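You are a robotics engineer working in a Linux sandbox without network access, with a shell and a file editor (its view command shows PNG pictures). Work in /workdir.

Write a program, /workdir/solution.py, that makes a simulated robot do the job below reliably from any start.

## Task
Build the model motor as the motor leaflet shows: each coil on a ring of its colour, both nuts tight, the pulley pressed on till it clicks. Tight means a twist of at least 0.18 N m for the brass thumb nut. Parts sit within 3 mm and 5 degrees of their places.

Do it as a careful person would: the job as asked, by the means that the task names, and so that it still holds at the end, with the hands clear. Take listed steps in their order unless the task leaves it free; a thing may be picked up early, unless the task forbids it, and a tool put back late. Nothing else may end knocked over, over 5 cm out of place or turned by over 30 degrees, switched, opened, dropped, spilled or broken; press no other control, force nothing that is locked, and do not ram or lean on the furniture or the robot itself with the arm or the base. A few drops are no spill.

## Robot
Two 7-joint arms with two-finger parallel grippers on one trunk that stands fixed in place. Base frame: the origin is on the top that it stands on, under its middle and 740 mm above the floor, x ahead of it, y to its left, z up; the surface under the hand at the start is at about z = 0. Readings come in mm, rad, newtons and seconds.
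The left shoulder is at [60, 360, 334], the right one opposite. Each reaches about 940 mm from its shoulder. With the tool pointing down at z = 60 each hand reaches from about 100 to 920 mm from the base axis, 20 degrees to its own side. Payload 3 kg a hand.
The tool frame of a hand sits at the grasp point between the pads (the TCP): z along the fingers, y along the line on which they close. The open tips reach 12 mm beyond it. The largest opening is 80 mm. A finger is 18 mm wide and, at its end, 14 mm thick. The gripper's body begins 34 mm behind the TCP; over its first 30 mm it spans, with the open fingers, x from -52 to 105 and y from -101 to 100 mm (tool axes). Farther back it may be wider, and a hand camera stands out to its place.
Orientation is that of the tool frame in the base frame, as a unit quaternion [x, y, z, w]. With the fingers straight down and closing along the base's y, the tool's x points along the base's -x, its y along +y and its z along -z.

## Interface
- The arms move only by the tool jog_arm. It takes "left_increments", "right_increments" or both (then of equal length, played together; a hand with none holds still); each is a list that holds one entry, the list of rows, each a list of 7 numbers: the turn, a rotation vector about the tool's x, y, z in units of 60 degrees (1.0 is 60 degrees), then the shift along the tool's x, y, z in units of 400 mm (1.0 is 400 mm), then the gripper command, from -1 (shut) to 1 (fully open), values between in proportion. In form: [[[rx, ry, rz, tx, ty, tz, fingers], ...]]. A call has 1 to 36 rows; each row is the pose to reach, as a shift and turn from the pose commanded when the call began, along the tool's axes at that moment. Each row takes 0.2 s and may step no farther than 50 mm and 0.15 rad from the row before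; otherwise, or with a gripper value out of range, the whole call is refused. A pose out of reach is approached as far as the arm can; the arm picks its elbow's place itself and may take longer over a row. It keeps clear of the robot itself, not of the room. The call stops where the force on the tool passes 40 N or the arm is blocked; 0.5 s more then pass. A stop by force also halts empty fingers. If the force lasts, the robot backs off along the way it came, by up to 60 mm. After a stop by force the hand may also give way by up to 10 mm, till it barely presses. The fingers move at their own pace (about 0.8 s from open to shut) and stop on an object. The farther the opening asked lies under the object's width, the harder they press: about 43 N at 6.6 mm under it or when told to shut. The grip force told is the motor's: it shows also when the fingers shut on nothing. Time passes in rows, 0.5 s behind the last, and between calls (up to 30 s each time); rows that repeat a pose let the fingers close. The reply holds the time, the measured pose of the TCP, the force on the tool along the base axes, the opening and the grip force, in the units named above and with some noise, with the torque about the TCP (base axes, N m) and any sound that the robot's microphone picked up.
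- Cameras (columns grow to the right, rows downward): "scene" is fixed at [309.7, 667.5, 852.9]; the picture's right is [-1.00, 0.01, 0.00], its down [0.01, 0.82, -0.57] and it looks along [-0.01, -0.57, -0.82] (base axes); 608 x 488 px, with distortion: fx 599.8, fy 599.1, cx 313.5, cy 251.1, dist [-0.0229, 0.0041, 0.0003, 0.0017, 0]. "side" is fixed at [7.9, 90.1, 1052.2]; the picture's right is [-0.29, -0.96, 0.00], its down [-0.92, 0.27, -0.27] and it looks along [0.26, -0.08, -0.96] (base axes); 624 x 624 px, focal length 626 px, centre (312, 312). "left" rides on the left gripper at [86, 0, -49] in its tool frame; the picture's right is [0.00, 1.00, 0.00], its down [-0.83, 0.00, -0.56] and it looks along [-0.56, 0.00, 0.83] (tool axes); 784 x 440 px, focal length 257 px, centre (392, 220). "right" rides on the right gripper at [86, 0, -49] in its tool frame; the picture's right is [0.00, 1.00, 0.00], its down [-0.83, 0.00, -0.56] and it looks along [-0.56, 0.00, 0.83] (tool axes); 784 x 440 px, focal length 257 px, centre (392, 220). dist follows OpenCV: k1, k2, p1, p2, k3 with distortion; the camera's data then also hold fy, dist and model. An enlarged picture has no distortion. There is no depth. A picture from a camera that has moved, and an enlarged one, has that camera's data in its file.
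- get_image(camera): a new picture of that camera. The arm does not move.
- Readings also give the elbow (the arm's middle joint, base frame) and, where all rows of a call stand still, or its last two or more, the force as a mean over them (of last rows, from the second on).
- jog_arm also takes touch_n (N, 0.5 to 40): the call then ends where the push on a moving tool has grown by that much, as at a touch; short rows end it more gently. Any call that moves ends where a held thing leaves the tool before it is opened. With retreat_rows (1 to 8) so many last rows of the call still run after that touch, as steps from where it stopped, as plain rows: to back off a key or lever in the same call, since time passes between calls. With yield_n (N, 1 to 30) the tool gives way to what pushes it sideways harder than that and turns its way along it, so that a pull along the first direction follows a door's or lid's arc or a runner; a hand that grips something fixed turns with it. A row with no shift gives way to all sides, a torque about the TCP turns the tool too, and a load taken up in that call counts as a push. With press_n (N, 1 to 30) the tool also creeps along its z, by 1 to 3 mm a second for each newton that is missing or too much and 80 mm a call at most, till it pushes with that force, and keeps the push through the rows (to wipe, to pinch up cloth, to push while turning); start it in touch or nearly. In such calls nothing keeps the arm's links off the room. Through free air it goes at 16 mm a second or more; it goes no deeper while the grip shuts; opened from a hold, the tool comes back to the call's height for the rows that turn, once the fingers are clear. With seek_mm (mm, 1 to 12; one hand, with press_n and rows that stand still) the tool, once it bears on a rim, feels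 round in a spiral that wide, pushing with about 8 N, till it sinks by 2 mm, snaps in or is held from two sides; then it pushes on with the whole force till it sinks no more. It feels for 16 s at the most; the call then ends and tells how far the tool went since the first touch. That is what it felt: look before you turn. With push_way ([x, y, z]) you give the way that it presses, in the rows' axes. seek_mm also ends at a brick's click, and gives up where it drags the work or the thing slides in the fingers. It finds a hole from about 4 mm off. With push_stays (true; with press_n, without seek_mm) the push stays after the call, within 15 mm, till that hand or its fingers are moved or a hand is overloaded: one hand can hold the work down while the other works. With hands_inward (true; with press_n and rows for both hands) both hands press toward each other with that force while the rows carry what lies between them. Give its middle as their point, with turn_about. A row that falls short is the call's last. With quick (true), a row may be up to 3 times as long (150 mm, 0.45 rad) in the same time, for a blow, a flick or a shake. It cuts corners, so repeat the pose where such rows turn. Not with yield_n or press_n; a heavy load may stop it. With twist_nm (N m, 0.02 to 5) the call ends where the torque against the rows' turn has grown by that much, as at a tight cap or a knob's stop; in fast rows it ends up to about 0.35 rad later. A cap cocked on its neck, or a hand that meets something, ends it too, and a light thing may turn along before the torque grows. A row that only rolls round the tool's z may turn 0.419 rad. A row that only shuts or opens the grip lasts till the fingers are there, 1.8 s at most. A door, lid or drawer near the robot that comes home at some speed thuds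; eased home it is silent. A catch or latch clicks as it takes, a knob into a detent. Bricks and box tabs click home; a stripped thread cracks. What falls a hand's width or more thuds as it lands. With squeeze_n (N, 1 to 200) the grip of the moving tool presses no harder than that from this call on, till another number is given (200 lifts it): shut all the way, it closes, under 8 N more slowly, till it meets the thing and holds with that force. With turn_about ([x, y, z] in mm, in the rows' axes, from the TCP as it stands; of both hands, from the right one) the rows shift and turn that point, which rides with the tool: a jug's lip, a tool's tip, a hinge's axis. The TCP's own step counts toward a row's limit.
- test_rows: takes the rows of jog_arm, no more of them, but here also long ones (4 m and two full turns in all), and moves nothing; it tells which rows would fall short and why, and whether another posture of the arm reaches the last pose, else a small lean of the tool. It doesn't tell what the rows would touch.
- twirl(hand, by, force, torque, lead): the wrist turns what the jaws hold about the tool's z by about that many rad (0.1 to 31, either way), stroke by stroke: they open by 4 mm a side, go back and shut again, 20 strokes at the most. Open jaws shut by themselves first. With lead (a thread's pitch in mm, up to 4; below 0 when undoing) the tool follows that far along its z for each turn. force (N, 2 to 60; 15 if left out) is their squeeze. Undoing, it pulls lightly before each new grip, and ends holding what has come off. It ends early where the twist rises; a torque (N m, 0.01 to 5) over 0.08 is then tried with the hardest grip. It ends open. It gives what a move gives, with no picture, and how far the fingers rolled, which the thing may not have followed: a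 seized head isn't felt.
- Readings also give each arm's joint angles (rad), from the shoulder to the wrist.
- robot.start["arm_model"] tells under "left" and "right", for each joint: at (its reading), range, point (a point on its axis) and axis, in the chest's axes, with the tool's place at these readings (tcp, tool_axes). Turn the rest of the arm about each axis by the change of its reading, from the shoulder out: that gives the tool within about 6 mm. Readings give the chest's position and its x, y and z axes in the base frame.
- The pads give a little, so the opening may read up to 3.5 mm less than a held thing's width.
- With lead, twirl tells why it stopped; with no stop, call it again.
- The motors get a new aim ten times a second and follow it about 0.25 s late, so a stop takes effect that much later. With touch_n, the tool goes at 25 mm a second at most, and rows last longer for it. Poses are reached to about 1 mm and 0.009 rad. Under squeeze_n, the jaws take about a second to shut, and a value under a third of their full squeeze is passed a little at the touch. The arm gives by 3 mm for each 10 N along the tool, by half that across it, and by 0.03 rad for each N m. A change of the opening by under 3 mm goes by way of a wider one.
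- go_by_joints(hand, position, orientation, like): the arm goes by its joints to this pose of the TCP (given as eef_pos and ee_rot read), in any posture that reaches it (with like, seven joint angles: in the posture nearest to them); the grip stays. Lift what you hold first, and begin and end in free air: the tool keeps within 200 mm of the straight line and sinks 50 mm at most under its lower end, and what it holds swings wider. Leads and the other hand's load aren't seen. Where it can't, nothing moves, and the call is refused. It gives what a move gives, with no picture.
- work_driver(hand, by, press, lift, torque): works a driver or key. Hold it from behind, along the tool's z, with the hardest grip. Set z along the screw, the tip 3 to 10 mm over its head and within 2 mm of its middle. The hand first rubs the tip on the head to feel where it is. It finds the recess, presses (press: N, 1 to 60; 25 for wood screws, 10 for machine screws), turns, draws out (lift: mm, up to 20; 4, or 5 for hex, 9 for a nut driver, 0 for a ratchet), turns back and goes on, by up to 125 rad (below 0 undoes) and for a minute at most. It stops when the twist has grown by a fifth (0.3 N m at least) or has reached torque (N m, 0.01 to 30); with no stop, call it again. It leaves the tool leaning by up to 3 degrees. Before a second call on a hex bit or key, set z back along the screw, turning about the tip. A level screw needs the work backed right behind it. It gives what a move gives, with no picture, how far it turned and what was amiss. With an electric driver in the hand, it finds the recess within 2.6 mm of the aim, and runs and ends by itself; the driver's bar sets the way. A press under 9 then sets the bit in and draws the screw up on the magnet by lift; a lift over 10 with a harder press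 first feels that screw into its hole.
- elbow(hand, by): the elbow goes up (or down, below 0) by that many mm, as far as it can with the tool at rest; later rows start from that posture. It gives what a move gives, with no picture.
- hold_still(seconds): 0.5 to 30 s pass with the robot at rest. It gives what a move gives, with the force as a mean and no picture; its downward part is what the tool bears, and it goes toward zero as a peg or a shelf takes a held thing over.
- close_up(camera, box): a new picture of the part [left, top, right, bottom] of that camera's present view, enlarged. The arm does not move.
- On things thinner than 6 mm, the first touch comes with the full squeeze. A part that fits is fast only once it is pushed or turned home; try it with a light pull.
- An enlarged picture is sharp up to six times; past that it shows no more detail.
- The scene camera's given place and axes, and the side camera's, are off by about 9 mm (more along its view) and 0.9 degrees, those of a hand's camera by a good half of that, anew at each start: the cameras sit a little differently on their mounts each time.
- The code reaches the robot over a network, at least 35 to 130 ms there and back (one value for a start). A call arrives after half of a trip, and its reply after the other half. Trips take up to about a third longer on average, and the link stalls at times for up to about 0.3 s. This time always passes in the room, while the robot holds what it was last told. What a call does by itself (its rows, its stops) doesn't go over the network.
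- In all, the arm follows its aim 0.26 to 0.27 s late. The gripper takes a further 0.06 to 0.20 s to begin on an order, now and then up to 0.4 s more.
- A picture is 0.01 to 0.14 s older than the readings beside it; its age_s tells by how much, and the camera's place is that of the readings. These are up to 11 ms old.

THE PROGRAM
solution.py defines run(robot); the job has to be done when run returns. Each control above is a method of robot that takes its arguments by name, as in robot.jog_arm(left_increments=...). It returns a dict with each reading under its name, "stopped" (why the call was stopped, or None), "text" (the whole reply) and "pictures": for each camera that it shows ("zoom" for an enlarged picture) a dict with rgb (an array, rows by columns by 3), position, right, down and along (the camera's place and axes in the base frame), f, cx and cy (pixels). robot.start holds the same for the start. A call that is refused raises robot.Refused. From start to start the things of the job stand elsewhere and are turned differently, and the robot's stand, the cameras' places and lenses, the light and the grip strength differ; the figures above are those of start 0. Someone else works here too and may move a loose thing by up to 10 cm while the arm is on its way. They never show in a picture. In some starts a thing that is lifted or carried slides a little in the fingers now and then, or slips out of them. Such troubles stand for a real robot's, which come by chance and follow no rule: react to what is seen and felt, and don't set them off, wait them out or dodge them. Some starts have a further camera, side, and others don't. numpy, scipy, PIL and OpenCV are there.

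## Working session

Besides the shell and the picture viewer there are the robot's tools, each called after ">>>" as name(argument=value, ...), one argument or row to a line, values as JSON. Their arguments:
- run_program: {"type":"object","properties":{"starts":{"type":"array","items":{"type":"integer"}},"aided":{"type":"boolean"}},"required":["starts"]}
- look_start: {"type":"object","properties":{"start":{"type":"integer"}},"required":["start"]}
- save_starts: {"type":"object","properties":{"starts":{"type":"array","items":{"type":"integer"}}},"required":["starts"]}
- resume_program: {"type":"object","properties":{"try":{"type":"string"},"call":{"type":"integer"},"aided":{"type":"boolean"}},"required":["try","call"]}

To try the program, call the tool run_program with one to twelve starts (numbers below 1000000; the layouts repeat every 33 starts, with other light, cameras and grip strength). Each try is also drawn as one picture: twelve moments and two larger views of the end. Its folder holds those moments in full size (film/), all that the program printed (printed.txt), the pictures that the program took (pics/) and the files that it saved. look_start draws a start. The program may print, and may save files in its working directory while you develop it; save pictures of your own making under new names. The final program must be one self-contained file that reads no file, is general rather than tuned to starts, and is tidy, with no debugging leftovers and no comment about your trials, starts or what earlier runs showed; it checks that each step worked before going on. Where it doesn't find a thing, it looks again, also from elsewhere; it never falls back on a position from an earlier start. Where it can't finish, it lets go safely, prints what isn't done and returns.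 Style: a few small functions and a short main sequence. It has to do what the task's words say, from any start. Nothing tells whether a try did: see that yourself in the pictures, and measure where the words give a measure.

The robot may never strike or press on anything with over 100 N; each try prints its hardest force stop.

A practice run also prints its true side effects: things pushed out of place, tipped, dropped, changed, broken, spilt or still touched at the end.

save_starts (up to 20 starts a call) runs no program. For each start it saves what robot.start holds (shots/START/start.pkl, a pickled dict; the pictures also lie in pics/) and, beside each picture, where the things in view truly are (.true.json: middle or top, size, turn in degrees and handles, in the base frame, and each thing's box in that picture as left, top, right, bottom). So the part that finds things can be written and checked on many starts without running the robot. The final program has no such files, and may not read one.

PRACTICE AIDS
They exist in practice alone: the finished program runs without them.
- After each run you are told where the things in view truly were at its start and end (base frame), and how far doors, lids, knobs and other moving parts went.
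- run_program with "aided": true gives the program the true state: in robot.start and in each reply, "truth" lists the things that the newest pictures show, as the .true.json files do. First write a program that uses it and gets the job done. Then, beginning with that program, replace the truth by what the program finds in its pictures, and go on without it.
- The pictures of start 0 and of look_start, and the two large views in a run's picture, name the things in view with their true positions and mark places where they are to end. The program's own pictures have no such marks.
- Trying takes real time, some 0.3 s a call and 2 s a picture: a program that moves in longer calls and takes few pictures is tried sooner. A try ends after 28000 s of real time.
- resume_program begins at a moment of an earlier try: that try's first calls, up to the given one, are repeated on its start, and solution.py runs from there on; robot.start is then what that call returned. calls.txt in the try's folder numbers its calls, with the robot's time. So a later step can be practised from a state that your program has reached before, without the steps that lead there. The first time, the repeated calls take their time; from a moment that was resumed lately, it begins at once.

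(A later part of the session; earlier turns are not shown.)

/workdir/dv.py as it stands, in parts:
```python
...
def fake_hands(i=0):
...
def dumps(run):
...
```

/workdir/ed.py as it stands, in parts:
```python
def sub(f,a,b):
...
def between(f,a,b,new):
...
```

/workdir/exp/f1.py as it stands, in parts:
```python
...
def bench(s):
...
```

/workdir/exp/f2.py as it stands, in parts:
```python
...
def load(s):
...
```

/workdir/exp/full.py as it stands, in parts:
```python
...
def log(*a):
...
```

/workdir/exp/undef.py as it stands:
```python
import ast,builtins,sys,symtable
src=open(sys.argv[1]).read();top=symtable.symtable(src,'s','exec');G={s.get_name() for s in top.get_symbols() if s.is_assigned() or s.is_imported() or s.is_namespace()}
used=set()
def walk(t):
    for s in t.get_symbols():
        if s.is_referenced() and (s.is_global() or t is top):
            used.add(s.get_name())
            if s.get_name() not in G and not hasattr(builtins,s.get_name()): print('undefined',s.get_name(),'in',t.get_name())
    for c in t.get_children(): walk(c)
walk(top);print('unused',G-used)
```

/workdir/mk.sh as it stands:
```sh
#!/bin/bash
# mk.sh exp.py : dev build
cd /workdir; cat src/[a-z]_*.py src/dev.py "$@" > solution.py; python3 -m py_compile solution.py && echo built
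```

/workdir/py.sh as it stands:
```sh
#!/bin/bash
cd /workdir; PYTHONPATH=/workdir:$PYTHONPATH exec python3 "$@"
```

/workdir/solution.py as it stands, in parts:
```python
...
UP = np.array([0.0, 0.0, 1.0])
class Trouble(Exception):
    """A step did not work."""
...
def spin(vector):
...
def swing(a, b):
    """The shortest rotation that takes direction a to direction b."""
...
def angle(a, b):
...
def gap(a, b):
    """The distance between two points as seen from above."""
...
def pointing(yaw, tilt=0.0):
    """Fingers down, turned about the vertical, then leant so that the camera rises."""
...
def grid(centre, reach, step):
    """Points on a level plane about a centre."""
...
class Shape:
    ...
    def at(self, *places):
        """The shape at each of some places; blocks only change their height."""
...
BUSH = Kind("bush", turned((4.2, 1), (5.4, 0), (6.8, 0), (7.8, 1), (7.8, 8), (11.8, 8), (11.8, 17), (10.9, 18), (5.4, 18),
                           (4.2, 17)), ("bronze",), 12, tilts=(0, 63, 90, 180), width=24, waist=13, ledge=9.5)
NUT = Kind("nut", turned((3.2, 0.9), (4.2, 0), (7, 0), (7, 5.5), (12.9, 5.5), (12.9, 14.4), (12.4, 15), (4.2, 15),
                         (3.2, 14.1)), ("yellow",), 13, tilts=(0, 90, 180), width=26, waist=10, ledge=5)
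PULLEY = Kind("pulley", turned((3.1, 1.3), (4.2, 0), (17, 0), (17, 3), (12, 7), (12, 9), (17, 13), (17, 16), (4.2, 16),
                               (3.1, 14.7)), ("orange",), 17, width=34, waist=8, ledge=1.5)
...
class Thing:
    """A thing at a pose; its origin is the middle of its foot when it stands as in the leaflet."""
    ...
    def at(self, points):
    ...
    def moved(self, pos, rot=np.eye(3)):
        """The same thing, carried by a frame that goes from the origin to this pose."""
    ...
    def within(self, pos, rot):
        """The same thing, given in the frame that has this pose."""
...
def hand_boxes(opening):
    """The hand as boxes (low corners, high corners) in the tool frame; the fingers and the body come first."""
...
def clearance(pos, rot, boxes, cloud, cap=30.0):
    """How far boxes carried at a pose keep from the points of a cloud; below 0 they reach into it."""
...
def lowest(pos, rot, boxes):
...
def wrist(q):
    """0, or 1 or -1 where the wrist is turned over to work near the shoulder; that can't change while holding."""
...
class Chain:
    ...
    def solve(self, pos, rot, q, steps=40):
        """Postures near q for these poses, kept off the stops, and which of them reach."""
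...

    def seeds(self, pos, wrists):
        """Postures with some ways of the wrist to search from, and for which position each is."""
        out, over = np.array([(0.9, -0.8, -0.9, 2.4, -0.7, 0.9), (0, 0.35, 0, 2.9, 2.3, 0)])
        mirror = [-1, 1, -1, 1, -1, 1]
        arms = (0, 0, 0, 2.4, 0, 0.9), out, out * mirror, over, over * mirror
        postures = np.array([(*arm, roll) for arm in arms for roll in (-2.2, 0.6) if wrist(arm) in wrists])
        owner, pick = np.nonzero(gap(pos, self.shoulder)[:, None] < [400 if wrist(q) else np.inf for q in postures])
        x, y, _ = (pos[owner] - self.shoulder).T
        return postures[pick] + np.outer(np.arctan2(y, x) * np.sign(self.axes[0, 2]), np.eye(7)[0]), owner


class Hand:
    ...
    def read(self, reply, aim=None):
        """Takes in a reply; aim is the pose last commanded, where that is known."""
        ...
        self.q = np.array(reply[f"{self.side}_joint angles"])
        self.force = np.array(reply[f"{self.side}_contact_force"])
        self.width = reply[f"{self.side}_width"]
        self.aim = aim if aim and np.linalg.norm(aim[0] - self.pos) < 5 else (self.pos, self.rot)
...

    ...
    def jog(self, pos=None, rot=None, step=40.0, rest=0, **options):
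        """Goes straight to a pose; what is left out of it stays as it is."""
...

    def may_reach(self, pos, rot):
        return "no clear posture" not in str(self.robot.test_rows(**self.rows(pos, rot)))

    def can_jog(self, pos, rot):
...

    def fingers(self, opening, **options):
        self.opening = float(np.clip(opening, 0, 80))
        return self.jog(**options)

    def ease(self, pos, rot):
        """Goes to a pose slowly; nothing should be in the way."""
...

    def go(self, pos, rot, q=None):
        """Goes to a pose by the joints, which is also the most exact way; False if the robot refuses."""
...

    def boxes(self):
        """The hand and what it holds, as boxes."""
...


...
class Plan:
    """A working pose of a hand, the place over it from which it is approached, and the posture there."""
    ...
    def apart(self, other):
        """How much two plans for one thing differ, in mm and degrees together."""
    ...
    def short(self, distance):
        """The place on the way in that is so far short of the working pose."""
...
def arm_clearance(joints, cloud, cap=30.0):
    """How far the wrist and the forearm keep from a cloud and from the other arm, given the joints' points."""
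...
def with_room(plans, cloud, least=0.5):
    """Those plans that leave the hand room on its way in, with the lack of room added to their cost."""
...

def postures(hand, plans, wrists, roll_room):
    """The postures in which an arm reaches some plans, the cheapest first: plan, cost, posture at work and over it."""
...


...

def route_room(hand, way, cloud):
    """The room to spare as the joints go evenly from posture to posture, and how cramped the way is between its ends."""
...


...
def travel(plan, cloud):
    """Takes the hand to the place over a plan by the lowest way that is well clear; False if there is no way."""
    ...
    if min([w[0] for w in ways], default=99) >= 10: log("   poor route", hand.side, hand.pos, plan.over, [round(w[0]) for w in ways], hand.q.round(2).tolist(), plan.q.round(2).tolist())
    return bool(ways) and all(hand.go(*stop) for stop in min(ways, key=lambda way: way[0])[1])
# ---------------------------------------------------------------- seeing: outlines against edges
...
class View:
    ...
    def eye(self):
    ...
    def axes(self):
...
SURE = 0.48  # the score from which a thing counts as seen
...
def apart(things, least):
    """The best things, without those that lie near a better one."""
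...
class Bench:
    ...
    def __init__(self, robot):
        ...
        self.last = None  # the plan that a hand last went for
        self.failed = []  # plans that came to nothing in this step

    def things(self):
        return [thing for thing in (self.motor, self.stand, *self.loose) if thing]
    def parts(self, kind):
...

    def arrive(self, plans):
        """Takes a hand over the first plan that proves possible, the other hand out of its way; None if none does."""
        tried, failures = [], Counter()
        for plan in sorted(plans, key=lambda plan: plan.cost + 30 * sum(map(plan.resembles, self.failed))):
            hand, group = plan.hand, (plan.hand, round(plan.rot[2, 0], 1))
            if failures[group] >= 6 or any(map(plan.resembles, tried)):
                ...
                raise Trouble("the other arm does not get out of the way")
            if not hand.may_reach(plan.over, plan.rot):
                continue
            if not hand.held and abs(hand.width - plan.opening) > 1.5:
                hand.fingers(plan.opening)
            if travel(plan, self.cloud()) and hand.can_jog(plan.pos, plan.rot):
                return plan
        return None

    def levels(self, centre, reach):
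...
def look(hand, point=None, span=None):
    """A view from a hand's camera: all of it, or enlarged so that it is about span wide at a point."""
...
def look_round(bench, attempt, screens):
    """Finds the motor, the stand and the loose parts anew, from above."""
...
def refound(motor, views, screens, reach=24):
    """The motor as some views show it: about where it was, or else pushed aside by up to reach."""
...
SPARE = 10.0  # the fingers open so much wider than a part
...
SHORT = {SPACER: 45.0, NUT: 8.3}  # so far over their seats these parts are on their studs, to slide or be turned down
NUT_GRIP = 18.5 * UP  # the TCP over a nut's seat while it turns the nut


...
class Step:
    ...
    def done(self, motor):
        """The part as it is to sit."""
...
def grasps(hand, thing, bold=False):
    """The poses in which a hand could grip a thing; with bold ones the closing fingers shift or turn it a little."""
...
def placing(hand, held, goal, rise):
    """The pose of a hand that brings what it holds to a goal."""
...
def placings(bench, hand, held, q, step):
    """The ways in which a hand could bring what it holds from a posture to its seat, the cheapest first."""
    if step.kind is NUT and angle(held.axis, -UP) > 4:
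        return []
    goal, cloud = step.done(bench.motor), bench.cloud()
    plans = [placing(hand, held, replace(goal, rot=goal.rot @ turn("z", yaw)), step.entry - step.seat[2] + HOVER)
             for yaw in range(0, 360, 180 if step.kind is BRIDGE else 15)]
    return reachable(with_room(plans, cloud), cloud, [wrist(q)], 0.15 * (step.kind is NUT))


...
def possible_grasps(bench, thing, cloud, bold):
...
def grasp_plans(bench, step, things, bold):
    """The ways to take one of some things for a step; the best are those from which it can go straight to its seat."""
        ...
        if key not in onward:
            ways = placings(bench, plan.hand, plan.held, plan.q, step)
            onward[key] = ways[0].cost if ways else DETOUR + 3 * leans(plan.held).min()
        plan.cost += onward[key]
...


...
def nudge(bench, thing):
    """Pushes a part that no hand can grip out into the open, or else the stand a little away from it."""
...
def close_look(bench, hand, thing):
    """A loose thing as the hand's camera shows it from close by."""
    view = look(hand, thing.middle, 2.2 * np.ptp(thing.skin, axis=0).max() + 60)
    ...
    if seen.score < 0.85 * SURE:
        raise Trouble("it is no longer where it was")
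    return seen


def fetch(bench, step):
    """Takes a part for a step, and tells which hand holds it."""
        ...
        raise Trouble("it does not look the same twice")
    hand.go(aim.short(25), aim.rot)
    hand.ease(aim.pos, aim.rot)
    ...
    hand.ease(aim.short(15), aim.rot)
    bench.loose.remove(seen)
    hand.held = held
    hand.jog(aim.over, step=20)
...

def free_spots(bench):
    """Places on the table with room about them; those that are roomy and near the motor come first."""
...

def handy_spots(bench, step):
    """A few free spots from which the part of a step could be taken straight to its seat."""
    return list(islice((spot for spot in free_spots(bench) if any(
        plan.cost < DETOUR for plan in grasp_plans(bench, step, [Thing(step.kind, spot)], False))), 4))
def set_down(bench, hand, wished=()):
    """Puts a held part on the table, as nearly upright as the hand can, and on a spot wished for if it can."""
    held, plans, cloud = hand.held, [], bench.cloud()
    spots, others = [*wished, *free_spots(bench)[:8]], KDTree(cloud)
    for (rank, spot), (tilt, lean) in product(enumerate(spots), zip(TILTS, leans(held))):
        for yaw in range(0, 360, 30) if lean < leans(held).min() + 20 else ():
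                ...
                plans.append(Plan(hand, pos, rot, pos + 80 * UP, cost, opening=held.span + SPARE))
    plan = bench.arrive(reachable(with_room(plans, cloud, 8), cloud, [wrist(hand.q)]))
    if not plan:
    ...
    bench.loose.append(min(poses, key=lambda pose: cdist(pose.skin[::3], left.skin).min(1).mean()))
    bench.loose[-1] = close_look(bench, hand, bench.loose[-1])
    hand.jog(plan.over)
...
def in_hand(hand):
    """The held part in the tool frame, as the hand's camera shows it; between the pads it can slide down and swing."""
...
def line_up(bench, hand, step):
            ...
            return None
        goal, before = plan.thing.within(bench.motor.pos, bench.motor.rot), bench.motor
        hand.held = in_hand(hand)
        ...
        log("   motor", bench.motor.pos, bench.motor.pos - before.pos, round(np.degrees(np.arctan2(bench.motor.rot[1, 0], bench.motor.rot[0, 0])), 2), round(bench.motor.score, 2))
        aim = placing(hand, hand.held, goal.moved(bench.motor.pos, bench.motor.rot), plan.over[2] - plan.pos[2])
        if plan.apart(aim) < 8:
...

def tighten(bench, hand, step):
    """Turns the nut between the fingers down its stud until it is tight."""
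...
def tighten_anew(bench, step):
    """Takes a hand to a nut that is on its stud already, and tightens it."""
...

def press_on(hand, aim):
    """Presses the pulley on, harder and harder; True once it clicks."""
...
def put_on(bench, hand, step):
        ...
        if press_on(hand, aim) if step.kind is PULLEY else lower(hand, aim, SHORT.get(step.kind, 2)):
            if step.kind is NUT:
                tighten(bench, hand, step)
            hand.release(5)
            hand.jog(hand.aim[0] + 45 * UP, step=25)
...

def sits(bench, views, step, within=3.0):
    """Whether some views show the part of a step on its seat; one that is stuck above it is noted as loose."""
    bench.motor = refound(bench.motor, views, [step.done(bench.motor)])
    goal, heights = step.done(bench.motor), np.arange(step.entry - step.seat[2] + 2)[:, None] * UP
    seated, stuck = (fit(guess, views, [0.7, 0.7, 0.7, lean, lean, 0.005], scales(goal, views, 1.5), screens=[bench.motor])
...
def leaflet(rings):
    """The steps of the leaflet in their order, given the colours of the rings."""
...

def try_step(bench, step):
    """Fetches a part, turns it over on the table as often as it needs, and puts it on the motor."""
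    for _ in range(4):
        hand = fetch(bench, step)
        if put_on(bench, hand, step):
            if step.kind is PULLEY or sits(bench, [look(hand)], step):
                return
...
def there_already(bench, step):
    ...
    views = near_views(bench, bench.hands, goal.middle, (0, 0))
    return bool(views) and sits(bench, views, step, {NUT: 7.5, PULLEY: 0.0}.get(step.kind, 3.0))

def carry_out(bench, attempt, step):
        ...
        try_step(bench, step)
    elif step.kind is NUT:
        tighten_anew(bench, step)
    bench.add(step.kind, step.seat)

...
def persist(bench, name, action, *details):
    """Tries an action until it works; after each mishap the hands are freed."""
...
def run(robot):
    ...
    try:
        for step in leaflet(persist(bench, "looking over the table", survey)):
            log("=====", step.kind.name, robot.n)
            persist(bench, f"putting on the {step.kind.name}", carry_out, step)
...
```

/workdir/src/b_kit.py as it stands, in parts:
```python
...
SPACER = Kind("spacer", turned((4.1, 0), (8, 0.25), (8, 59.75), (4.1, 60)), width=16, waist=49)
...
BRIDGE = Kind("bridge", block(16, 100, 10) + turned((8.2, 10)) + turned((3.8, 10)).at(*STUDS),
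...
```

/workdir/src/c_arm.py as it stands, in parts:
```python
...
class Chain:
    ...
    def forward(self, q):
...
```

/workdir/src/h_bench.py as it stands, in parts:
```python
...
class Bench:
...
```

```bash
cd /workdir; cat > exp/p4.py <<'E'
from dv import *
import re
H=dict(zip(('left','right'),fake_hands()))
h=H['left'];p,r,j,_=h.chain.forward(h.q[None]);print((j[0]-p[0])@r[0]);print(j[0])
W=((j[0]-p[0])@r[0])[5]
acc=[]
for f in sorted(glob.glob('runs/0[23]*/dumps.pkl')):
    if int(f[5:8])<25: continue
    for tag,vs,ts in pickle.load(open(f,'rb')):
        for v in vs:
            pos,rot=v['tool'];h=H[v['side']];o=h.chain.shoulder*[1,-1,1];w=pos+rot@[0,0,W[2]]
            if np.linalg.norm(w-o)<310: acc.append((round(np.linalg.norm(w-o)),f[5:17],v['side'][0],tuple(int(x) for x in np.round(pos,-1)),tuple(int(x) for x in w.round()),round(np.degrees(np.arctan2(rot[1,0],rot[0,0])))))
seen=set()
for a in sorted(acc):
    if a[2:4] not in seen: seen.add(a[2:4]);print(*a)
E
./py.sh exp/p4.py | head -60
```

```text
[[ 442.55  128.04  -34.11]
 [ 442.55  128.04  -34.11]
 [ 511.76  137.85 -342.31]
 [ 434.48  115.47 -360.4 ]
 [  85.21   22.04 -206.99]
 [  85.21   22.04 -206.99]
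 [   0.01    0.01 -100.  ]]
[[ 59.9  360.1  333.9 ]
 [ 59.9  360.1  333.9 ]
 [ -9.23 370.08 642.12]
 [ 68.07 347.75 660.2 ]
 [417.34 254.4  506.75]
 [417.34 254.4  506.75]
 [502.52 232.34 399.75]]
182 029_start210 r (100, 200, 60) (96, 196, 264) -90
190 025_start133 r (100, 180, 60) (96, 184, 271) -75
199 025_start133 l (150, -190, 60) (145, -192, 270) 60
201 032_start200 l (110, -90, 60) (104, -190, 238) -92
203 029_start208 r (150, 140, 70) (148, 191, 265) -90
207 032_start200 r (50, 110, 70) (61, 164, 267) 75
208 028_start170 r (90, 160, 60) (90, 164, 270) -75
209 029_start208 r (130, 170, 60) (131, 173, 271) -75
214 025_start138 r (160, 250, 70) (183, 199, 266) -60
214 025_start140 r (110, 220, 70) (120, 166, 266) -75
215 025_start161 r (180, 190, 60) (178, 191, 271) -60
216 028_start196 r (260, 300, 60) (255, 299, 264) 90
217 025_start140 r (100, 160, 60) (96, 156, 271) -60
217 028_start184 l (170, -90, 60) (102, -166, 244) 45
221 029_start211 l (200, -290, 60) (241, -256, 264) 45
222 029_start210 l (200, -200, 60) (202, -204, 267) 60
222 032_start200 l (170, -250, 70) (201, -203, 265) 60
223 029_start200 l (170, -250, 60) (220, -222, 263) 30
225 025_start140 r (250, 260, 60) (249, 261, 264) -60
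225 029_start202 r (150, 220, 70) (162, 171, 267) -75
229 025_start138 l (200, -270, 60) (244, -242, 264) 30
230 025_start133 r (180, 240, 70) (206, 196, 266) -60
230 025_start138 l (260, -260, 110) (264, -257, 320) 0
231 028_start171 l (260, -250, 110) (265, -254, 319) 15
231 029_start211 r (90, 190, 70) (106, 143, 266) -75
233 028_start171 r (220, 200, 60) (215, 198, 270) -15
235 029_start209 r (180, 230, 70) (191, 177, 267) -75
236 028_start170 r (140, 150, 60) (143, 148, 271) -45
236 028_start196 r (260, 250, 60) (262, 254, 271) -120
239 025_start140 r (170, 120, 70) (188, 170, 265) -105
239 029_start211 r (290, 280, 70) (256, 241, 267) -135
239 032_start200 r (270, 280, 50) (274, 285, 260) -105
240 028_start196 l (260, -330, 60) (274, -279, 263) 70
241 029_start200 r (170, 160, 60) (173, 157, 271) -90
243 029_start202 r (140, 120, 70) (176, 157, 266) -135
243 029_start208 l (220, -250, 110) (246, -205, 311) 60
243 029_start209 l (50, -70, 70) (127, -144, 246) -45
244 025_start161 r (100, 40, 70) (131, 143, 247) -105
246 025_start161 r (280, 270, 50) (277, 271, 260) 15
247 029_start209 r (200, 170, 60) (204, 169, 272) -15
249 025_start161 r (190, 300, 70) (242, 214, 247) -60
249 028_start185 r (220, 250, 70) (235, 197, 266) -75
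250 028_start184 r (270, 230, 90) (271, 230, 297) -135
250 032_start170 l (160, -140, 60) (158, -139, 268) 75
251 025_start133 r (290, 270, 60) (286, 272, 271) 60
252 028_start185 l (300, -270, 110) (296, -271, 319) -15
```

```bash
cd /workdir; cat ed.py; cp -r src /tmp/src_032; cat > /tmp/e1.py <<'E'
from ed import *
# ---- hand
sub('c','''        self.force = np.array(reply[f"{self.side}_contact_force"])
''','''        self.twist = abs(reply[f"{self.side}_wrist_torque"] @ self.rot[:, 2])
''')
sub('c','''    def may_reach(self, pos, rot):''','''    def roll(self, by, pace=0.4, **options):
        """Rolls round the tool's z by some rad, at so much a row."""
        turns = np.linspace(0, by / np.radians(60), int(abs(by) / pace) + 2)
        rows = [[0, 0, float(t), 0, 0, 0, self.opening / 40 - 1] for t in turns[1:]]
        return self.read(self.robot.jog_arm(**{f"{self.side}_increments": [rows]}, **options))

    def may_reach(self, pos, rot):''')
sub('c','''    def fingers(self, opening, **options):
        self.opening = float(np.clip(opening, 0, 80))
        return self.jog(**options)
''','''    def fingers(self, opening, squeeze=200):
        self.opening = float(np.clip(opening, 0, 80))
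        self.jog(squeeze_n=squeeze)
''')
between('c','''    def go(self, pos, rot, q=None):''','''    def boxes(self):''','''    def go(self, pos, rot, q=None, or_straight=True):
        """Goes to a pose by the joints, which is the most exact way, or else straight; False if it does not get there."""
        try:
            reply = self.robot.go_by_joints(hand=self.side, position=pos.tolist(),
                                            orientation=Rotation.from_matrix(rot).as_quat().tolist(),
                                            like=(self.q if q is None else q).tolist())
            self.read(reply, (pos, rot))
        except self.robot.Refused:
            if not (or_straight and self.can_jog(pos, rot)):
                return False
            reply = self.jog(pos, rot, step=20)
        if reply["stopped"]:
            raise Trouble("the arm met something on its way")
        return np.linalg.norm(self.pos - pos) < 8

    def room(self, pos, rot, cloud):
        """How far the hand and what it holds would keep from a cloud and the table, going straight to a pose."""
        twist, boxes = Rotation.from_matrix(rot @ self.rot.T).as_rotvec(), self.boxes()
        poses = [(self.pos + t * (pos - self.pos), spin(t * twist) @ self.rot) for t in np.linspace(0.05, 1, 20)]
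        return min(min(clearance(*pose, boxes, cloud), lowest(*pose, boxes)) for pose in poses)

''')
sub('c','''    def seeds(self, pos, wrists):
        """Postures with some ways of the wrist to search from, and for which position each is."""
''','''    def bearing(self, pos):
        """The turn of the first joint that faces a place."""
        x, y, _ = (pos - self.shoulder).T
        return np.arctan2(y, x) * np.sign(self.axes[0, 2])

    def seeds(self, pos, wrists, since):
        """Postures with some ways of the wrist to search from, and for which position each is."""
''')
sub('c','''        mirror = [-1, 1, -1, 1, -1, 1]
        arms = (0, 0, 0, 2.4, 0, 0.9), out, out * mirror, over, over * mirror
''','''        mirror = [-1, 1, -1, 1, -1, 1]
        arms = [(0, 0, 0, 2.4, 0, 0.9), out, out * mirror, over, over * mirror]
        if wrist(since):
            arms.append(since[:6] - self.bearing(self.forward(since[None])[0][0]) * np.eye(6)[0])
''')
sub('c','''        x, y, _ = (pos[owner] - self.shoulder).T
        return postures[pick] + np.outer(np.arctan2(y, x) * np.sign(self.axes[0, 2]), np.eye(7)[0]), owner
''','''        return postures[pick] + np.outer(self.bearing(pos[owner]), np.eye(7)[0]), owner
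''')
# ---- planning
between('d','''def postures(''','''def route_room(''','''def postures(chain, plans, wrists, since):
    """The postures in which an arm reaches some plans, the cheapest first: plan, cost, posture at work and over it."""
    seeds, owner = chain.seeds(np.array([plan.pos for plan in plans]), wrists, since)
    if not len(owner):
        return []
    pos, rot, over = (np.array([getattr(plan, key) for plan in plans])[owner] for key in ("pos", "rot", "over"))
    q, good = chain.solve(pos, rot, seeds)
    q_over, good_over = chain.solve(over, rot, q, steps=16)
    strain = np.maximum(abs(chain.strain(q)), abs(chain.strain(q_over)))
    cost = (8 * (strain ** 12).sum(1) + 2 * abs(q[:, 2]) + 2 * abs(q[:, 4]) + 2 * abs(q_over - q).max(1)
            + (3 if wrist(since) else 0.4) * abs(q_over - since).max(1))
    return [(plans[owner[k]], cost[k], q[k], q_over[k]) for k in cost.argsort() if good[k] and good_over[k]]


def reachable(plans, cloud, wrists=(0,), holding=None):
    """Those plans that their arm reaches with some ways of the wrist, or from a posture in which it holds a thing."""
    found, cloud, wrists = {}, cloud[cloud[:, 2] > 25], wrists if holding is None else [wrist(holding)]
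    for hand in {plan.hand for plan in plans}:
        own = [plan for plan in plans if plan.hand is hand]
        for plan, cost, q, q_over in postures(hand.chain, own, wrists, hand.q if holding is None else holding):
            if wrist(q_over) in wrists and (plan, wrist(q_over)) not in found:
                room = min(arm_clearance(joints, cloud) for joints in hand.chain.forward(np.array([q, q_over]))[2])
                if room > 0:
                    cost += plan.cost + 0.3 * (30 - room) + 15 * abs(wrist(q_over))
                    found[plan, wrist(q_over)] = replace(plan, q=q_over, cost=cost)
    return sorted(found.values(), key=lambda plan: plan.cost)


''')
sub('d','''    return bool(ways) and all(hand.go(*stop) for stop in min(ways, key=lambda way: way[0])[1])''',
'''    return bool(ways) and all(hand.go(pos, rot, q, abs(q - hand.q).max() < 1.5 and hand.room(pos, rot, cloud) > 6)
                              for pos, rot, q in min(ways, key=lambda way: way[0])[1])''')
# ---- bench
sub('h','''        self.failed = []  # plans that came to nothing in this step
''','''        self.failed = []  # plans that came to nothing in this step
        self.barred = []  # plans that a hand did not get to
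''')
sub('h','''    def arrive(self, plans):
''','''    def ranked(self, plans):
        """Plans, the cheapest first, where those that are like ones that went wrong cost more."""
        wrong = self.failed + 2 * self.barred
        plans = [replace(plan, cost=plan.cost + 30 * sum(map(plan.resembles, wrong))) for plan in plans]
        return sorted(plans, key=lambda plan: plan.cost)

    def arrive(self, plans):
''')
sub('h','''        for plan in sorted(plans, key=lambda plan: plan.cost + 30 * sum(map(plan.resembles, self.failed))):
''','''        for plan in self.ranked(plans):
''')
sub('h','''            if not hand.may_reach(plan.over, plan.rot):
                continue
            if not hand.held and abs(hand.width - plan.opening) > 1.5:
                hand.fingers(plan.opening)
            if travel(plan, self.cloud()) and hand.can_jog(plan.pos, plan.rot):
                return plan
        return None
''','''            if hand.may_reach(plan.over, plan.rot):
                if not hand.held and abs(hand.width - plan.opening) > 1.5:
                    hand.fingers(plan.opening)
                if travel(plan, self.cloud()) and hand.can_jog(plan.pos, plan.rot):
                    return plan
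            self.barred.append(plan)
        return None

    def refind(self, views, *screens):
        """Notes where some views show the motor."""
        before = self.motor
        self.motor = refound(self.motor, views, screens)
        log("   motor", self.motor.pos, self.motor.pos - before.pos, round(np.degrees(np.arctan2(self.motor.rot[1, 0], self.motor.rot[0, 0])), 2), round(self.motor.score, 2))
        if self.motor.score < 0.8 * SURE:
            raise Trouble("the base plate is not where it was")
''')
# ---- handling
sub('i','''NUT_GRIP = 18.5 * UP  # the TCP over a nut's seat while it turns the nut
''','''LEEWAY = {NUT: 7.5, PULLEY: 0.0}  # how far from its seat a part may be seen, if not 3 mm; the pulley has to be heard
NUT_GRIP = 17.5 * UP  # the TCP over a nut's seat while it turns the nut
TIGHT = 0.24  # N m; a nut's twist with some to spare
''')
sub('i','''    if step.kind is NUT and angle(held.axis, -UP) > 4:
        return []
''','')
sub('i','''    return reachable(with_room(plans, cloud), cloud, [wrist(q)], 0.15 * (step.kind is NUT))''','''    return reachable(with_room(plans, cloud), cloud, holding=q)''')
sub('i','''            ways = placings(bench, plan.hand, plan.held, plan.q, step)
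''','''            ways = bench.ranked(placings(bench, plan.hand, plan.held, plan.q, step))
''')
between('i','''def fetch(bench, step):''','''    hand.go(aim.short(25), aim.rot)''','''def fetch(bench, step, things):
    """Takes one of some things for a step, and tells which hand holds it."""
    if not things:
        raise Trouble("it is not to be seen")
    for _ in range(3):
        for bold in (False, True):
            if plan := bench.arrive(grasp_plans(bench, step, things, bold)):
                break
        else:
            nudge(bench, things[0])
            raise Trouble("no hand gets at it")
        log("   plan", plan.hand.side, "bold" * bold, "tilt", round(np.degrees(np.arcsin(plan.rot[2, 0]))), "cost", round(plan.cost), "open", plan.opening, plan.thing.middle, "wrist", wrist(plan.q))
        hand, thing = plan.hand, plan.thing
        hand.ease(plan.short(40), plan.rot)
        close_look(bench, hand, thing)
        aim = min(grasps(hand, thing, bold), key=plan.apart)
        if plan.apart(aim) < 12:
            break
        hand.jog(plan.over)
    else:
        raise Trouble("it does not look the same twice")
''')
sub('i','''    bench.loose.remove(seen)
    hand.held = held''','''    bench.loose.remove(thing)
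    hand.held = held''')
sub('i','''    """A loose thing as the hand's camera shows it from close by."""''','''    """Notes how the hand's camera shows a loose thing from close by."""''')
sub('i','''        raise Trouble("it is no longer where it was")
    return seen
''','''        raise Trouble("it is no longer where it was")
    thing.pos, thing.rot = seen.pos, seen.rot
''')
sub('i','''    bench.loose[-1] = close_look(bench, hand, bench.loose[-1])''','''    close_look(bench, hand, bench.loose[-1])''')
between('i','''def free_spots(bench):''','''def handy_spots(''','''def free_spots(bench, centre, reach):
    """Places on the table about a centre; those that are roomy, near the motor and far from the shoulders come first."""
    spots = grid(centre * [1, 1, 0], reach, 30)
    spots = spots[(spots[:, 0] > 40) & (spots[:, 0] < 510) & (abs(spots[:, 1]) < 680)]
    room = np.minimum(KDTree(bench.cloud()[:, :2]).query(spots[:, :2])[0], 100)
    cramp = sum(np.maximum(400 - gap(spots, hand.chain.shoulder), 0) for hand in bench.hands)
    merits = room - 0.5 * cramp - 0.05 * gap(spots, bench.motor.pos)
    marks = [Thing(BUSH, spot, score=merit) for spot, merit in zip(spots[room > 40], merits[room > 40])]
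    return [mark.pos for mark in apart(marks, 55)]


''')
sub('i','''    return list(islice((spot for spot in free_spots(bench) if any(''','''    return list(islice((spot for spot in free_spots(bench, bench.motor.pos * [1, 0.7, 0], 330) if any(''')
sub('i','''    spots, others = [*wished, *free_spots(bench)[:8]], KDTree(cloud)
''','''    near = [spot for spot in free_spots(bench, hand.pos, 240) if gap(spot, hand.chain.shoulder) < 380 or not wrist(hand.q)]
    spots, others = [*wished, *free_spots(bench, bench.motor.pos * [1, 0.7, 0], 330)[:6], *near[:6]], KDTree(cloud)
''')
sub('i','''reachable(with_room(plans, cloud, 8), cloud, [wrist(hand.q)]))''','''reachable(with_room(plans, cloud, 8), cloud, holding=hand.q))''')
between('i','''        goal, before = plan.thing.within''','''        aim = placing(hand, hand.held, goal.moved''','''        goal = plan.thing.within(bench.motor.pos, bench.motor.rot)
        hand.held = in_hand(hand)
        bench.refind([look(hand)], hand.held.moved(hand.pos, hand.rot))
''')
between('i','''def tighten(bench, hand, step):''','''def press_on(''','''def free_roll(hand, cloud, way):
    """How far a hand can roll one way (1 or -1) where it is, in rad."""
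    chain, boxes, by = hand.chain, hand_boxes(NUT.width + SPARE), 0.0
    sense = way * np.sign(chain.axes[6] @ chain.tool[:, 2])
    left = (chain.high[6] - hand.q[6] if sense > 0 else hand.q[6] - chain.low[6]) - 0.6
    while by < left and clearance(hand.pos, hand.rot @ spin(way * (by + 0.2) * UP), boxes, cloud) > 3:
        by += 0.2
    return way * by


def stroke(hand, pos, cloud, firm):
    """Turns the nut under a hand on, lightly and fast or firmly and slowly; gives the twist that the stroke ended with."""
    hand.roll(free_roll(hand, cloud, -1))
    hand.go(pos, swing(hand.rot[:, 2], -UP) @ hand.rot)
    hand.fingers(0, 200 if firm else 15)
    if abs(hand.width - NUT.width) > 4.5:
        raise Trouble("the fingers did not close on it")
    hand.jog(pos - UP)
    by = free_roll(hand, cloud, 1)
    hand.roll(min(by, 1.0), 0.03, twist_nm=0.3) if firm else hand.roll(by, twist_nm=0.1)
    twist = hand.twist
    log("   stroke", firm, round(by, 1), round(twist, 2), hand.pos - pos)
    hand.fingers(NUT.width + SPARE)
    return twist


def tighten(bench, step):
    """Turns a nut that sits on its stud down until it is tight."""
    pos, cloud, firm = step.done(bench.motor).at(NUT_GRIP), bench.cloud(), False
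    plans = [Plan(hand, pos, pointing(yaw), pos + 45 * UP, opening=NUT.width + SPARE)
             for hand in bench.hands for yaw in range(0, 360, 15)]
    plan = bench.arrive(reachable(with_room(plans, cloud, 3), cloud, (0, 1, -1)))
    if not plan:
        raise Trouble("no hand gets at it")
    hand = plan.hand
    bench.refind([look(hand)], step.done(bench.motor))
    pos = step.done(bench.motor).at(NUT_GRIP)
    hand.go(pos + 30 * UP, plan.rot)
    hand.ease(pos, plan.rot)
    for _ in range(40):
        twist = stroke(hand, pos, bench.cloud(), firm)
        if firm and twist > TIGHT:
            break
        firm = twist > 0.07
    else:
        raise Trouble("it does not get tight")
    hand.jog(pos + 45 * UP, step=25)
    if not sits(bench, [look(hand)], step, 3.0):
        raise Trouble("it is not down on the bridge")


''')
sub('i','''            if step.kind is NUT:
                tighten(bench, hand, step)
''','')
sub('i','''def sits(bench, views, step, within=3.0):''','''def sits(bench, views, step, within):''')
sub('i','''    bench.motor = refound(bench.motor, views, [step.done(bench.motor)])
    goal, heights''','''    bench.refind(views, step.done(bench.motor))
    goal, heights''')
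# ---- main
sub('j','''        hand = fetch(bench, step)
''','''        hand = fetch(bench, step, bench.parts(step.kind))
''')
sub('j','''sits(bench, [look(hand)], step):''','''sits(bench, [look(hand)], step, LEEWAY.get(step.kind, 3.0)):''')
sub('j','''{NUT: 7.5, PULLEY: 0.0}.get(step.kind, 3.0))''','''LEEWAY.get(step.kind, 3.0))''')
sub('j','''    elif step.kind is NUT:
        tighten_anew(bench, step)
''','''    if step.kind is NUT:
        tighten(bench, step)
''')
sub('j','''def try_step(bench, step):''','''def shut_in(bench, thing, steps):
    """True if a hand gets at a small part now, and hardly at all once the motor stands beside it."""
    if not thing.kind.small or gap(thing.pos, bench.motor.pos) > 240:
        return False
    later = np.vstack([bench.cloud(*bench.loose)] + [step.done(bench.motor).skin for step in steps])
    return not possible_grasps(bench, thing, later, False) and (
        len(possible_grasps(bench, thing, bench.cloud(thing), True)) > 2 * len(possible_grasps(bench, thing, later, True)))


def make_room(bench, attempt, steps):
    """Moves those parts out into the open that the growing motor would shut in."""
    if attempt:
        look_round(bench, attempt, [])
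    for thing in list(bench.loose):
        if shut_in(bench, thing, steps):
            log("   shut in", thing.kind.name, thing.middle)
            step = next(step for step in steps if step.kind is thing.kind)
            set_down(bench, fetch(bench, step, [thing]), handy_spots(bench, step))


def try_step(bench, step):''')
sub('j','''        for step in leaflet(persist(bench, "looking over the table", survey)):
''','''        steps = leaflet(persist(bench, "looking over the table", survey))
        with suppress(Trouble):
            persist(bench, "making room", make_room, steps)
        for step in steps:
''')
E
./py.sh /tmp/e1.py; ./mk.sh exp/full.py; python3 exp/undef.py solution.py; grep -n "\.force\|roll_room" src/*.py
```

```text
def sub(f,a,b):
    f=[x for x in __import__('glob').glob('/workdir/src/*.py') if x.split('/')[-1].startswith(f+'_')][0] if len(f)==1 else f
    s=open(f).read();assert s.count(a)==1,(f,a,s.count(a));open(f,'w').write(s.replace(a,b))
def between(f,a,b,new):
    f=[x for x in __import__('glob').glob('/workdir/src/*.py') if x.split('/')[-1].startswith(f+'_')][0] if len(f)==1 else f
    s=open(f).read();i=s.index(a);j=s.index(b,i+1) if b else len(s);open(f,'w').write(s[:i]+new+s[j:])
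built
unused {'re'}
```

```bash
cd /workdir; cat > /tmp/e2.py <<'E'
from ed import *
sub('a','import re\n','')
sub('h','''        self.barred = []  # plans that a hand did not get to
''','')
sub('h','''        wrong = self.failed + 2 * self.barred
        plans = [replace(plan, cost=plan.cost + 30 * sum(map(plan.resembles, wrong))) for plan in plans]''','''        plans = [replace(plan, cost=plan.cost + 30 * sum(map(plan.resembles, self.failed))) for plan in plans]''')
sub('h','''            self.barred.append(plan)
''','''            self.failed += [plan, plan]
''')
E
./py.sh /tmp/e2.py; cat > exp/nuts.py <<'E'

_leaflet = leaflet
def leaflet(rings):
    return [s for s in _leaflet(rings) if s.kind in (SPACER, BRIDGE, NUT)]
MAX_TROUBLES = 3
E
./mk.sh exp/full.py exp/skip.py exp/nuts.py
```

```text
built
```

>>> run_program(
  starts=[208,170],
)

```text
start 208: the program ran to its end; ended at 1439 s after 996 calls; force stops 0; side effects: none; picture: runs/033_start208/film.png
truly, at the start (base frame, mm): red coil middle [132.0, 172.0, 12.0], turned 40.0 degrees; yellow coil middle [172.0, 376.0, 12.0], turned 97.0 degrees; blue coil middle [441.0, -64.0, 12.0], turned 15.0 degrees; red coil middle [312.0, 243.0, 12.0], turned -101.0 degrees; yellow coil middle [133.0, 267.0, 12.0], turned -112.0 degrees; blue coil middle [190.0, 92.0, 12.0], turned -98.0 degrees; spacer tube middle [219.0, -253.0, 50.0], turned -88.0 degrees; spacer tube middle [331.0, -112.0, 50.0], turned -88.0 degrees; bronze bush middle [145.0, -74.0, 9.0], turned 171.0 degrees; magnet rotor middle [313.0, -209.0, 56.0], turned -88.0 degrees; bearing bridge middle [442.0, 274.0, 5.0], turned -90.0 degrees; bronze bush middle [448.0, -200.0, 9.0], turned 93.0 degrees; brass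 thumb nut middle [306.0, 349.0, 8.0], turned 28.0 degrees; brass thumb nut middle [389.0, 315.0, 8.0], turned -119.0 degrees; belt pulley middle [224.0, 432.0, 8.0], turned -44.0 degrees; plug-in link middle [370.0, 531.0, 30.0], turned 90.0 degrees
truly, at the end (base frame, mm): red coil middle [132.0, 172.0, 12.0], turned 40.0 degrees; yellow coil middle [172.0, 376.0, 12.0], turned 97.0 degrees; blue coil middle [441.0, -64.0, 12.0], turned 15.0 degrees; red coil middle [312.0, 243.0, 12.0], turned -101.0 degrees; yellow coil middle [133.0, 267.0, 12.0], turned -112.0 degrees; blue coil middle [190.0, 92.0, 12.0], turned -98.0 degrees; spacer tube middle [317.0, 6.0, 50.0], turned 179.0 degrees; spacer tube middle [317.0, 177.0, 50.0], turned -103.0 degrees; bronze bush middle [145.0, -74.0, 9.0], turned 171.0 degrees; magnet rotor middle [313.0, -209.0, 56.0], turned -88.0 degrees; bearing bridge middle [316.0, 91.0, 85.0], turned 90.0 degrees; bronze bush middle [448.0, -200.0, 9.0], turned 93.0 degrees; brass thumb nut middle [306.0, 349.0, 8.0], turned 28.0 degrees; brass thumb nut middle [317.0, 178.0, 97.0], turned -179.0 degrees; belt pulley middle [224.0, 432.0, 8.0], turned -44.0 degrees; motor base middle [317.0, 92.0, 50.0], turned -90.0 degrees
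truly, parts that move: press lever turns from 0 (shut) to 90 (open) degrees: -0 at the start, -0 to -0 on the way, -0 at the end
putting on the nut, attempt 1: it does not get tight
putting on the nut, attempt 2: it does not get tight
putting on the nut, attempt 3: it does not get tight
ENOUGH

start 170: the program ran to its end; ended at 1414 s after 987 calls; force stops 0; side effects: none; picture: runs/033_start170/film.png
truly, at the start (base frame, mm): red coil middle [330.0, 235.0, 12.0], turned -82.0 degrees; yellow coil middle [91.0, 165.0, 12.0], turned -67.0 degrees; blue coil middle [67.0, 80.0, 12.0], turned -117.0 degrees; red coil middle [144.0, 150.0, 12.0], turned 102.0 degrees; yellow coil middle [134.0, -8.0, 12.0], turned 67.0 degrees; blue coil middle [206.0, 216.0, 12.0], turned -129.0 degrees; spacer tube middle [232.0, -301.0, 50.0], turned -99.0 degrees; spacer tube middle [369.0, -184.0, 50.0], turned -99.0 degrees; bronze bush middle [199.0, -354.0, 12.0], turned 173.0 degrees; magnet rotor middle [408.0, -332.0, 52.0], turned -141.0 degrees; bearing bridge middle [558.0, 321.0, 5.0], turned 39.0 degrees; bronze bush middle [157.0, -139.0, 9.0], turned -90.0 degrees; brass thumb nut middle [194.0, -92.0, 8.0], turned -8.0 degrees; brass thumb nut middle [230.0, 382.0, 8.0], turned 169.0 degrees; belt pulley middle [435.0, 133.0, 8.0], turned 149.0 degrees; motor leaflet middle [580.0, -17.0, 133.0], turned -91.0 degrees
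truly, at the end (base frame, mm): red coil middle [330.0, 235.0, 12.0], turned -82.0 degrees; yellow coil middle [91.0, 165.0, 12.0], turned -67.0 degrees; blue coil middle [67.0, 80.0, 12.0], turned -117.0 degrees; red coil middle [144.0, 150.0, 12.0], turned 102.0 degrees; yellow coil middle [134.0, -8.0, 12.0], turned 67.0 degrees; blue coil middle [206.0, 216.0, 12.0], turned -129.0 degrees; spacer tube middle [317.0, -45.0, 50.0], turned 172.0 degrees; spacer tube middle [317.0, 126.0, 50.0], turned -83.0 degrees; bronze bush middle [199.0, -354.0, 12.0], turned 173.0 degrees; magnet rotor middle [408.0, -332.0, 52.0], turned -141.0 degrees; bearing bridge middle [317.0, 40.0, 85.0], turned 90.0 degrees; bronze bush middle [157.0, -139.0, 9.0], turned -90.0 degrees; brass thumb nut middle [317.0, 126.0, 97.0], turned 17.0 degrees; brass thumb nut middle [230.0, 382.0, 8.0], turned 169.0 degrees; belt pulley middle [435.0, 133.0, 8.0], turned 149.0 degrees; motor base middle [317.0, 40.0, 50.0], turned -90.0 degrees
truly, parts that move: dynamo trainer load dial turns from 0 (shut) to 100 (open) degrees: 0 at the start, 0 to 0 on the way, 0 at the end
putting on the nut, attempt 1: it does not get tight
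putting on the nut, attempt 2: it does not get tight
putting on the nut, attempt 3: it does not get tight
ENOUGH
```

```bash
cd /workdir; grep -A75 "===== nut" runs/033_start170/log.txt | grep -v "get_image\|close_up" | sed 's/go_by_joints/go/;s/jog_arm/jog/' | cut -c1-190 | tail -42;  grep "stroke" runs/033_start170/log.txt | head -42 | cut -c1-60 | paste - - 
```

```text
  #108 t155.7 go r   -> [396.3, -145.2, 209.4] F[-1.0, -0.7, 0.4] T0.03 w35.8 g0.0 dq 0.02 
  #109 t157.4 go r   -> [313.7, 113.7, 152.6] F[2.0, 0.4, 0.2] T0.0 w35.8 g0.1 dq 0.02 
   motor [314.6  28.9  -0. ] [ 0.6  0.8 -0. ] 0.07 0.83
  #112 t158.6 go r   -> [314.1, 114.4, 137.2] F[-0.6, 0.0, 0.3] T0.01 w35.8 g0.1 dq 0.04 
  #113 t160.4 jog r [ 0.  0. 30.] {'touch_n': 8} -> [315.0, 114.0, 107.3] F[0.3, 0.1, -0.2] T0.0 w35.8 g0.1  
  #114 t162.6 jog r [0 0 0]  -> [314.2, 113.6, 107.2] F[-0.6, 0.7, 0.3] T0.02 w35.8 g0.1  
  #115 t163.4 go r   -> [314.2, 113.5, 107.1] F[-0.2, -0.1, 0.0] T-0.01 w35.8 g0.0 dq 0.00 
  #116 t164.8 jog r [0. 0. 0.] {'squeeze_n': 15} -> [314.1, 113.5, 107.0] F[0.9, -0.4, 0.5] T0.04 w25.1 g13.9  
  #117 t165.7 jog r [-0. -0.  1.]  -> [314.1, 113.6, 107.0] F[-0.4, -0.4, 2.7] T0.02 w25.1 g14.1  
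  #118 t168.7 jog r [0 0 0] {'twist_nm': 0.1} -> [315.9, 114.9, 106.4] F[3.6, 4.6, 0.2] T-0.05 w25.2 g13.3  
   stroke False 4.6 0.05 [ 1.4  1.  -1.1]
  #119 t170.1 jog r [0. 0. 0.] {'squeeze_n': 200} -> [315.9, 115.0, 106.3] F[-0.2, 0.1, -0.2] T0.01 w36.1 g0.2  
  #120 t173.1 jog r [0 0 0]  -> [314.0, 113.8, 107.0] F[-0.2, 0.0, 0.4] T-0.03 w36.1 g0.0  
  #121 t174.0 go r   -> [314.1, 113.8, 107.0] F[0.6, -0.7, -0.3] T0.02 w36.1 g0.0 dq 0.00 
  #122 t175.6 jog r [0. 0. 0.] {'squeeze_n': 15} -> [314.0, 113.8, 107.4] F[0.0, -0.2, 0.3] T0.0 w25.8 g14.2  
  #123 t176.4 jog r [0. 0. 1.]  -> [314.0, 113.8, 107.4] F[-3.2, -0.3, 2.7] T-0.01 w25.8 g13.8  
  #124 t179.4 jog r [0 0 0] {'twist_nm': 0.1} -> [314.7, 115.1, 106.3] F[1.1, 7.2, 0.0] T-0.05 w24.7 g14.4  
   stroke False 4.4 0.05 [ 0.2  1.2 -1.2]
  #125 t180.8 jog r [0. 0. 0.] {'squeeze_n': 200} -> [314.8, 115.1, 106.3] F[0.2, -0.5, -0.8] T-0.02 w36.0 g0.0  
  #126 t183.8 jog r [0 0 0]  -> [315.1, 113.3, 105.8] F[0.5, -0.5, 0.1] T-0.03 w36.0 g0.1  
  #127 t184.7 go r   -> [314.8, 113.6, 107.6] F[-0.2, -0.5, 0.8] T0.02 w36.0 g0.0 dq 0.01 
  #128 t186.1 jog r [0. 0. 0.] {'squeeze_n': 15} -> [314.3, 113.9, 107.6] F[0.0, 0.0, -0.1] T-0.03 w25.8 g13.7  
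  #129 t186.9 jog r [0. 0. 1.]  -> [314.3, 113.9, 107.6] F[0.0, -0.8, 3.5] T-0.02 w25.8 g14.0  
  #130 t189.9 jog r [0 0 0] {'twist_nm': 0.1} -> [314.5, 115.3, 106.6] F[-0.5, 7.8, 0.9] T-0.01 w24.9 g14.6  
   stroke False 4.4 0.01 [ 0.   1.4 -0.9]
  #131 t191.3 jog r [0. 0. 0.] {'squeeze_n': 200} -> [314.5, 115.3, 106.5] F[-0.5, -0.9, 0.9] T-0.01 w35.9 g0.0  
  #132 t194.4 jog r [0 0 0]  -> [315.0, 114.1, 106.3] F[0.6, -0.3, 0.3] T-0.01 w35.9 g0.1  
  #133 t195.2 go r   -> [314.7, 114.2, 107.0] F[-0.4, -0.5, 0.2] T-0.01 w35.9 g0.1 dq 0.00 
  #134 t196.6 jog r [0. 0. 0.] {'squeeze_n': 15} -> [314.6, 114.1, 107.7] F[-0.3, 0.3, -0.3] T0.03 w25.8 g13.5  
  #135 t197.4 jog r [0. 0. 1.]  -> [314.6, 114.1, 107.7] F[-0.8, -1.1, 2.5] T-0.06 w25.8 g14.4  
  #136 t200.4 jog r [0 0 0] {'twist_nm': 0.1} -> [314.7, 115.3, 106.5] F[1.1, 3.1, -0.2] T-0.03 w24.9 g14.7  
   stroke False 4.4 0.03 [ 0.2  1.4 -1. ]
  #137 t201.4 jog r [0. 0. 0.] {'squeeze_n': 200} -> [314.3, 113.7, 106.1] F[-0.5, -0.2, -0.3] T0.01 w36.0 g0.1  
  #138 t204.5 jog r [0 0 0]  -> [313.5, 114.0, 107.1] F[-0.2, 0.0, 0.0] T-0.01 w36.0 g0.0  
  #139 t205.3 go r   -> [314.4, 113.9, 107.1] F[-0.2, 0.4, -0.8] T0.03 w36.0 g0.0 dq 0.00 
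  #140 t206.7 jog r [0. 0. 0.] {'squeeze_n': 15} -> [314.4, 113.8, 107.1] F[-0.2, -0.1, -0.6] T0.0 w25.8 g14.2  
  #141 t207.5 jog r [-0. -0.  1.]  -> [314.4, 113.8, 107.1] F[-0.5, 0.1, 0.5] T-0.01 w25.8 g14.0  
  #142 t210.5 jog r [0 0 0] {'twist_nm': 0.1} -> [314.5, 115.3, 106.1] F[-1.1, 5.2, -0.8] T-0.01 w25.0 g14.1  
   stroke False 4.4 0.01 [ 0.   1.4 -1.4]
  #143 t211.9 jog r [0. 0. 0.] {'squeeze_n': 200} -> [314.5, 115.3, 106.1] F[0.3, -0.2, 0.3] T0.06 w35.7 g0.1  
  #144 t215.0 jog r [0 0 0]  -> [314.9, 113.2, 107.0] F[-0.2, 0.4, -0.6] T-0.01 w35.7 g0.1  
  #145 t215.8 go r   -> [315.1, 114.2, 107.9] F[0.3, 0.1, -0.5] T-0.01 w35.7 g0.0 dq 0.00 
   stroke False 4.6 0.05 [ 1.4  1.  -1.1]	   stroke False 4.4 0.05 [ 0.2  1.2 -1.2]
   stroke False 4.4 0.01 [ 0.   1.4 -0.9]	   stroke False 4.4 0.03 [ 0.2  1.4 -1. ]
   stroke False 4.4 0.01 [ 0.   1.4 -1.4]	   stroke False 4.4 0.01 [-0.2  1.3 -0.8]
   stroke False 4.4 0.05 [-0.2  1.5 -1.1]	   stroke False 4.2 0.06 [-0.1  1.4 -1.4]
   stroke False 4.2 0.02 [ 1.   1.2 -1.4]	   stroke False 4.4 0.02 [ 0.   0.5 -0.6]
   stroke False 4.6 0.15 [-0.1  0.2 -0.8]	   stroke True 4.6 0.0 [-0.6  0.6 -0.7]
   stroke False 4.6 0.21 [-0.3  0.1 -0.9]	   stroke True 4.8 0.06 [-0.7  0.7 -0.7]
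   stroke False 4.6 0.15 [-0.3 -0.  -0.7]	   stroke True 4.8 0.01 [-0.4  0.6 -0.2]
   stroke False 4.8 0.12 [-1.  -0.4 -1.4]	   stroke True 4.6 0.02 [-0.4 -0.2 -0.1]
   stroke False 4.8 0.1 [-1.   0.2 -1.7]	   stroke True 4.8 0.11 [-1.1  0.9 -1.1]
   stroke True 4.6 0.01 [-0.6 -0.2 -0.2]	   stroke False 4.6 0.11 [-0.5 -0.3 -1.5]
   stroke True 4.6 0.04 [-0.6  0.2 -0.2]	   stroke False 4.6 0.11 [-1.  -0.2 -1.1]
   stroke True 4.6 0.02 [-0.7  0.7 -0.1]	   stroke False 4.6 0.15 [-1.  -0.6 -1.3]
   stroke True 4.8 0.03 [-1.4  1.  -1.1]	   stroke False 4.8 0.06 [-0.8 -0.3 -0.7]
   stroke False 4.8 0.13 [-0.3  0.3 -1.6]	   stroke True 4.8 0.06 [-0.8  0.8 -0.7]
   stroke False 4.6 0.14 [-0.9 -0.6 -0.6]	   stroke True 4.8 0.08 [-0.9  0.1 -0.8]
   stroke True 4.6 0.05 [-0.8 -0.3 -0.2]	   stroke False 4.6 0.1 [-1.2  0.2 -1.2]
   stroke True 4.6 0.05 [-1.1 -0.2 -0.4]	   stroke False 4.6 0.1 [-1.2 -0.2 -1. ]
   stroke True 4.8 0.16 [-2.4  1.2 -1.7]	   stroke True 4.6 0.06 [-0.2  0.1 -0.5]
   stroke False 4.8 0.06 [-1.2 -0.4 -1.2]	   stroke False 4.8 0.1 [-1.7 -0.2 -1.2]
   stroke False 4.6 0.14 [-0.4  0.7 -0.9]	   stroke True 4.6 0.18 [-0.9  1.3 -0.5]
```

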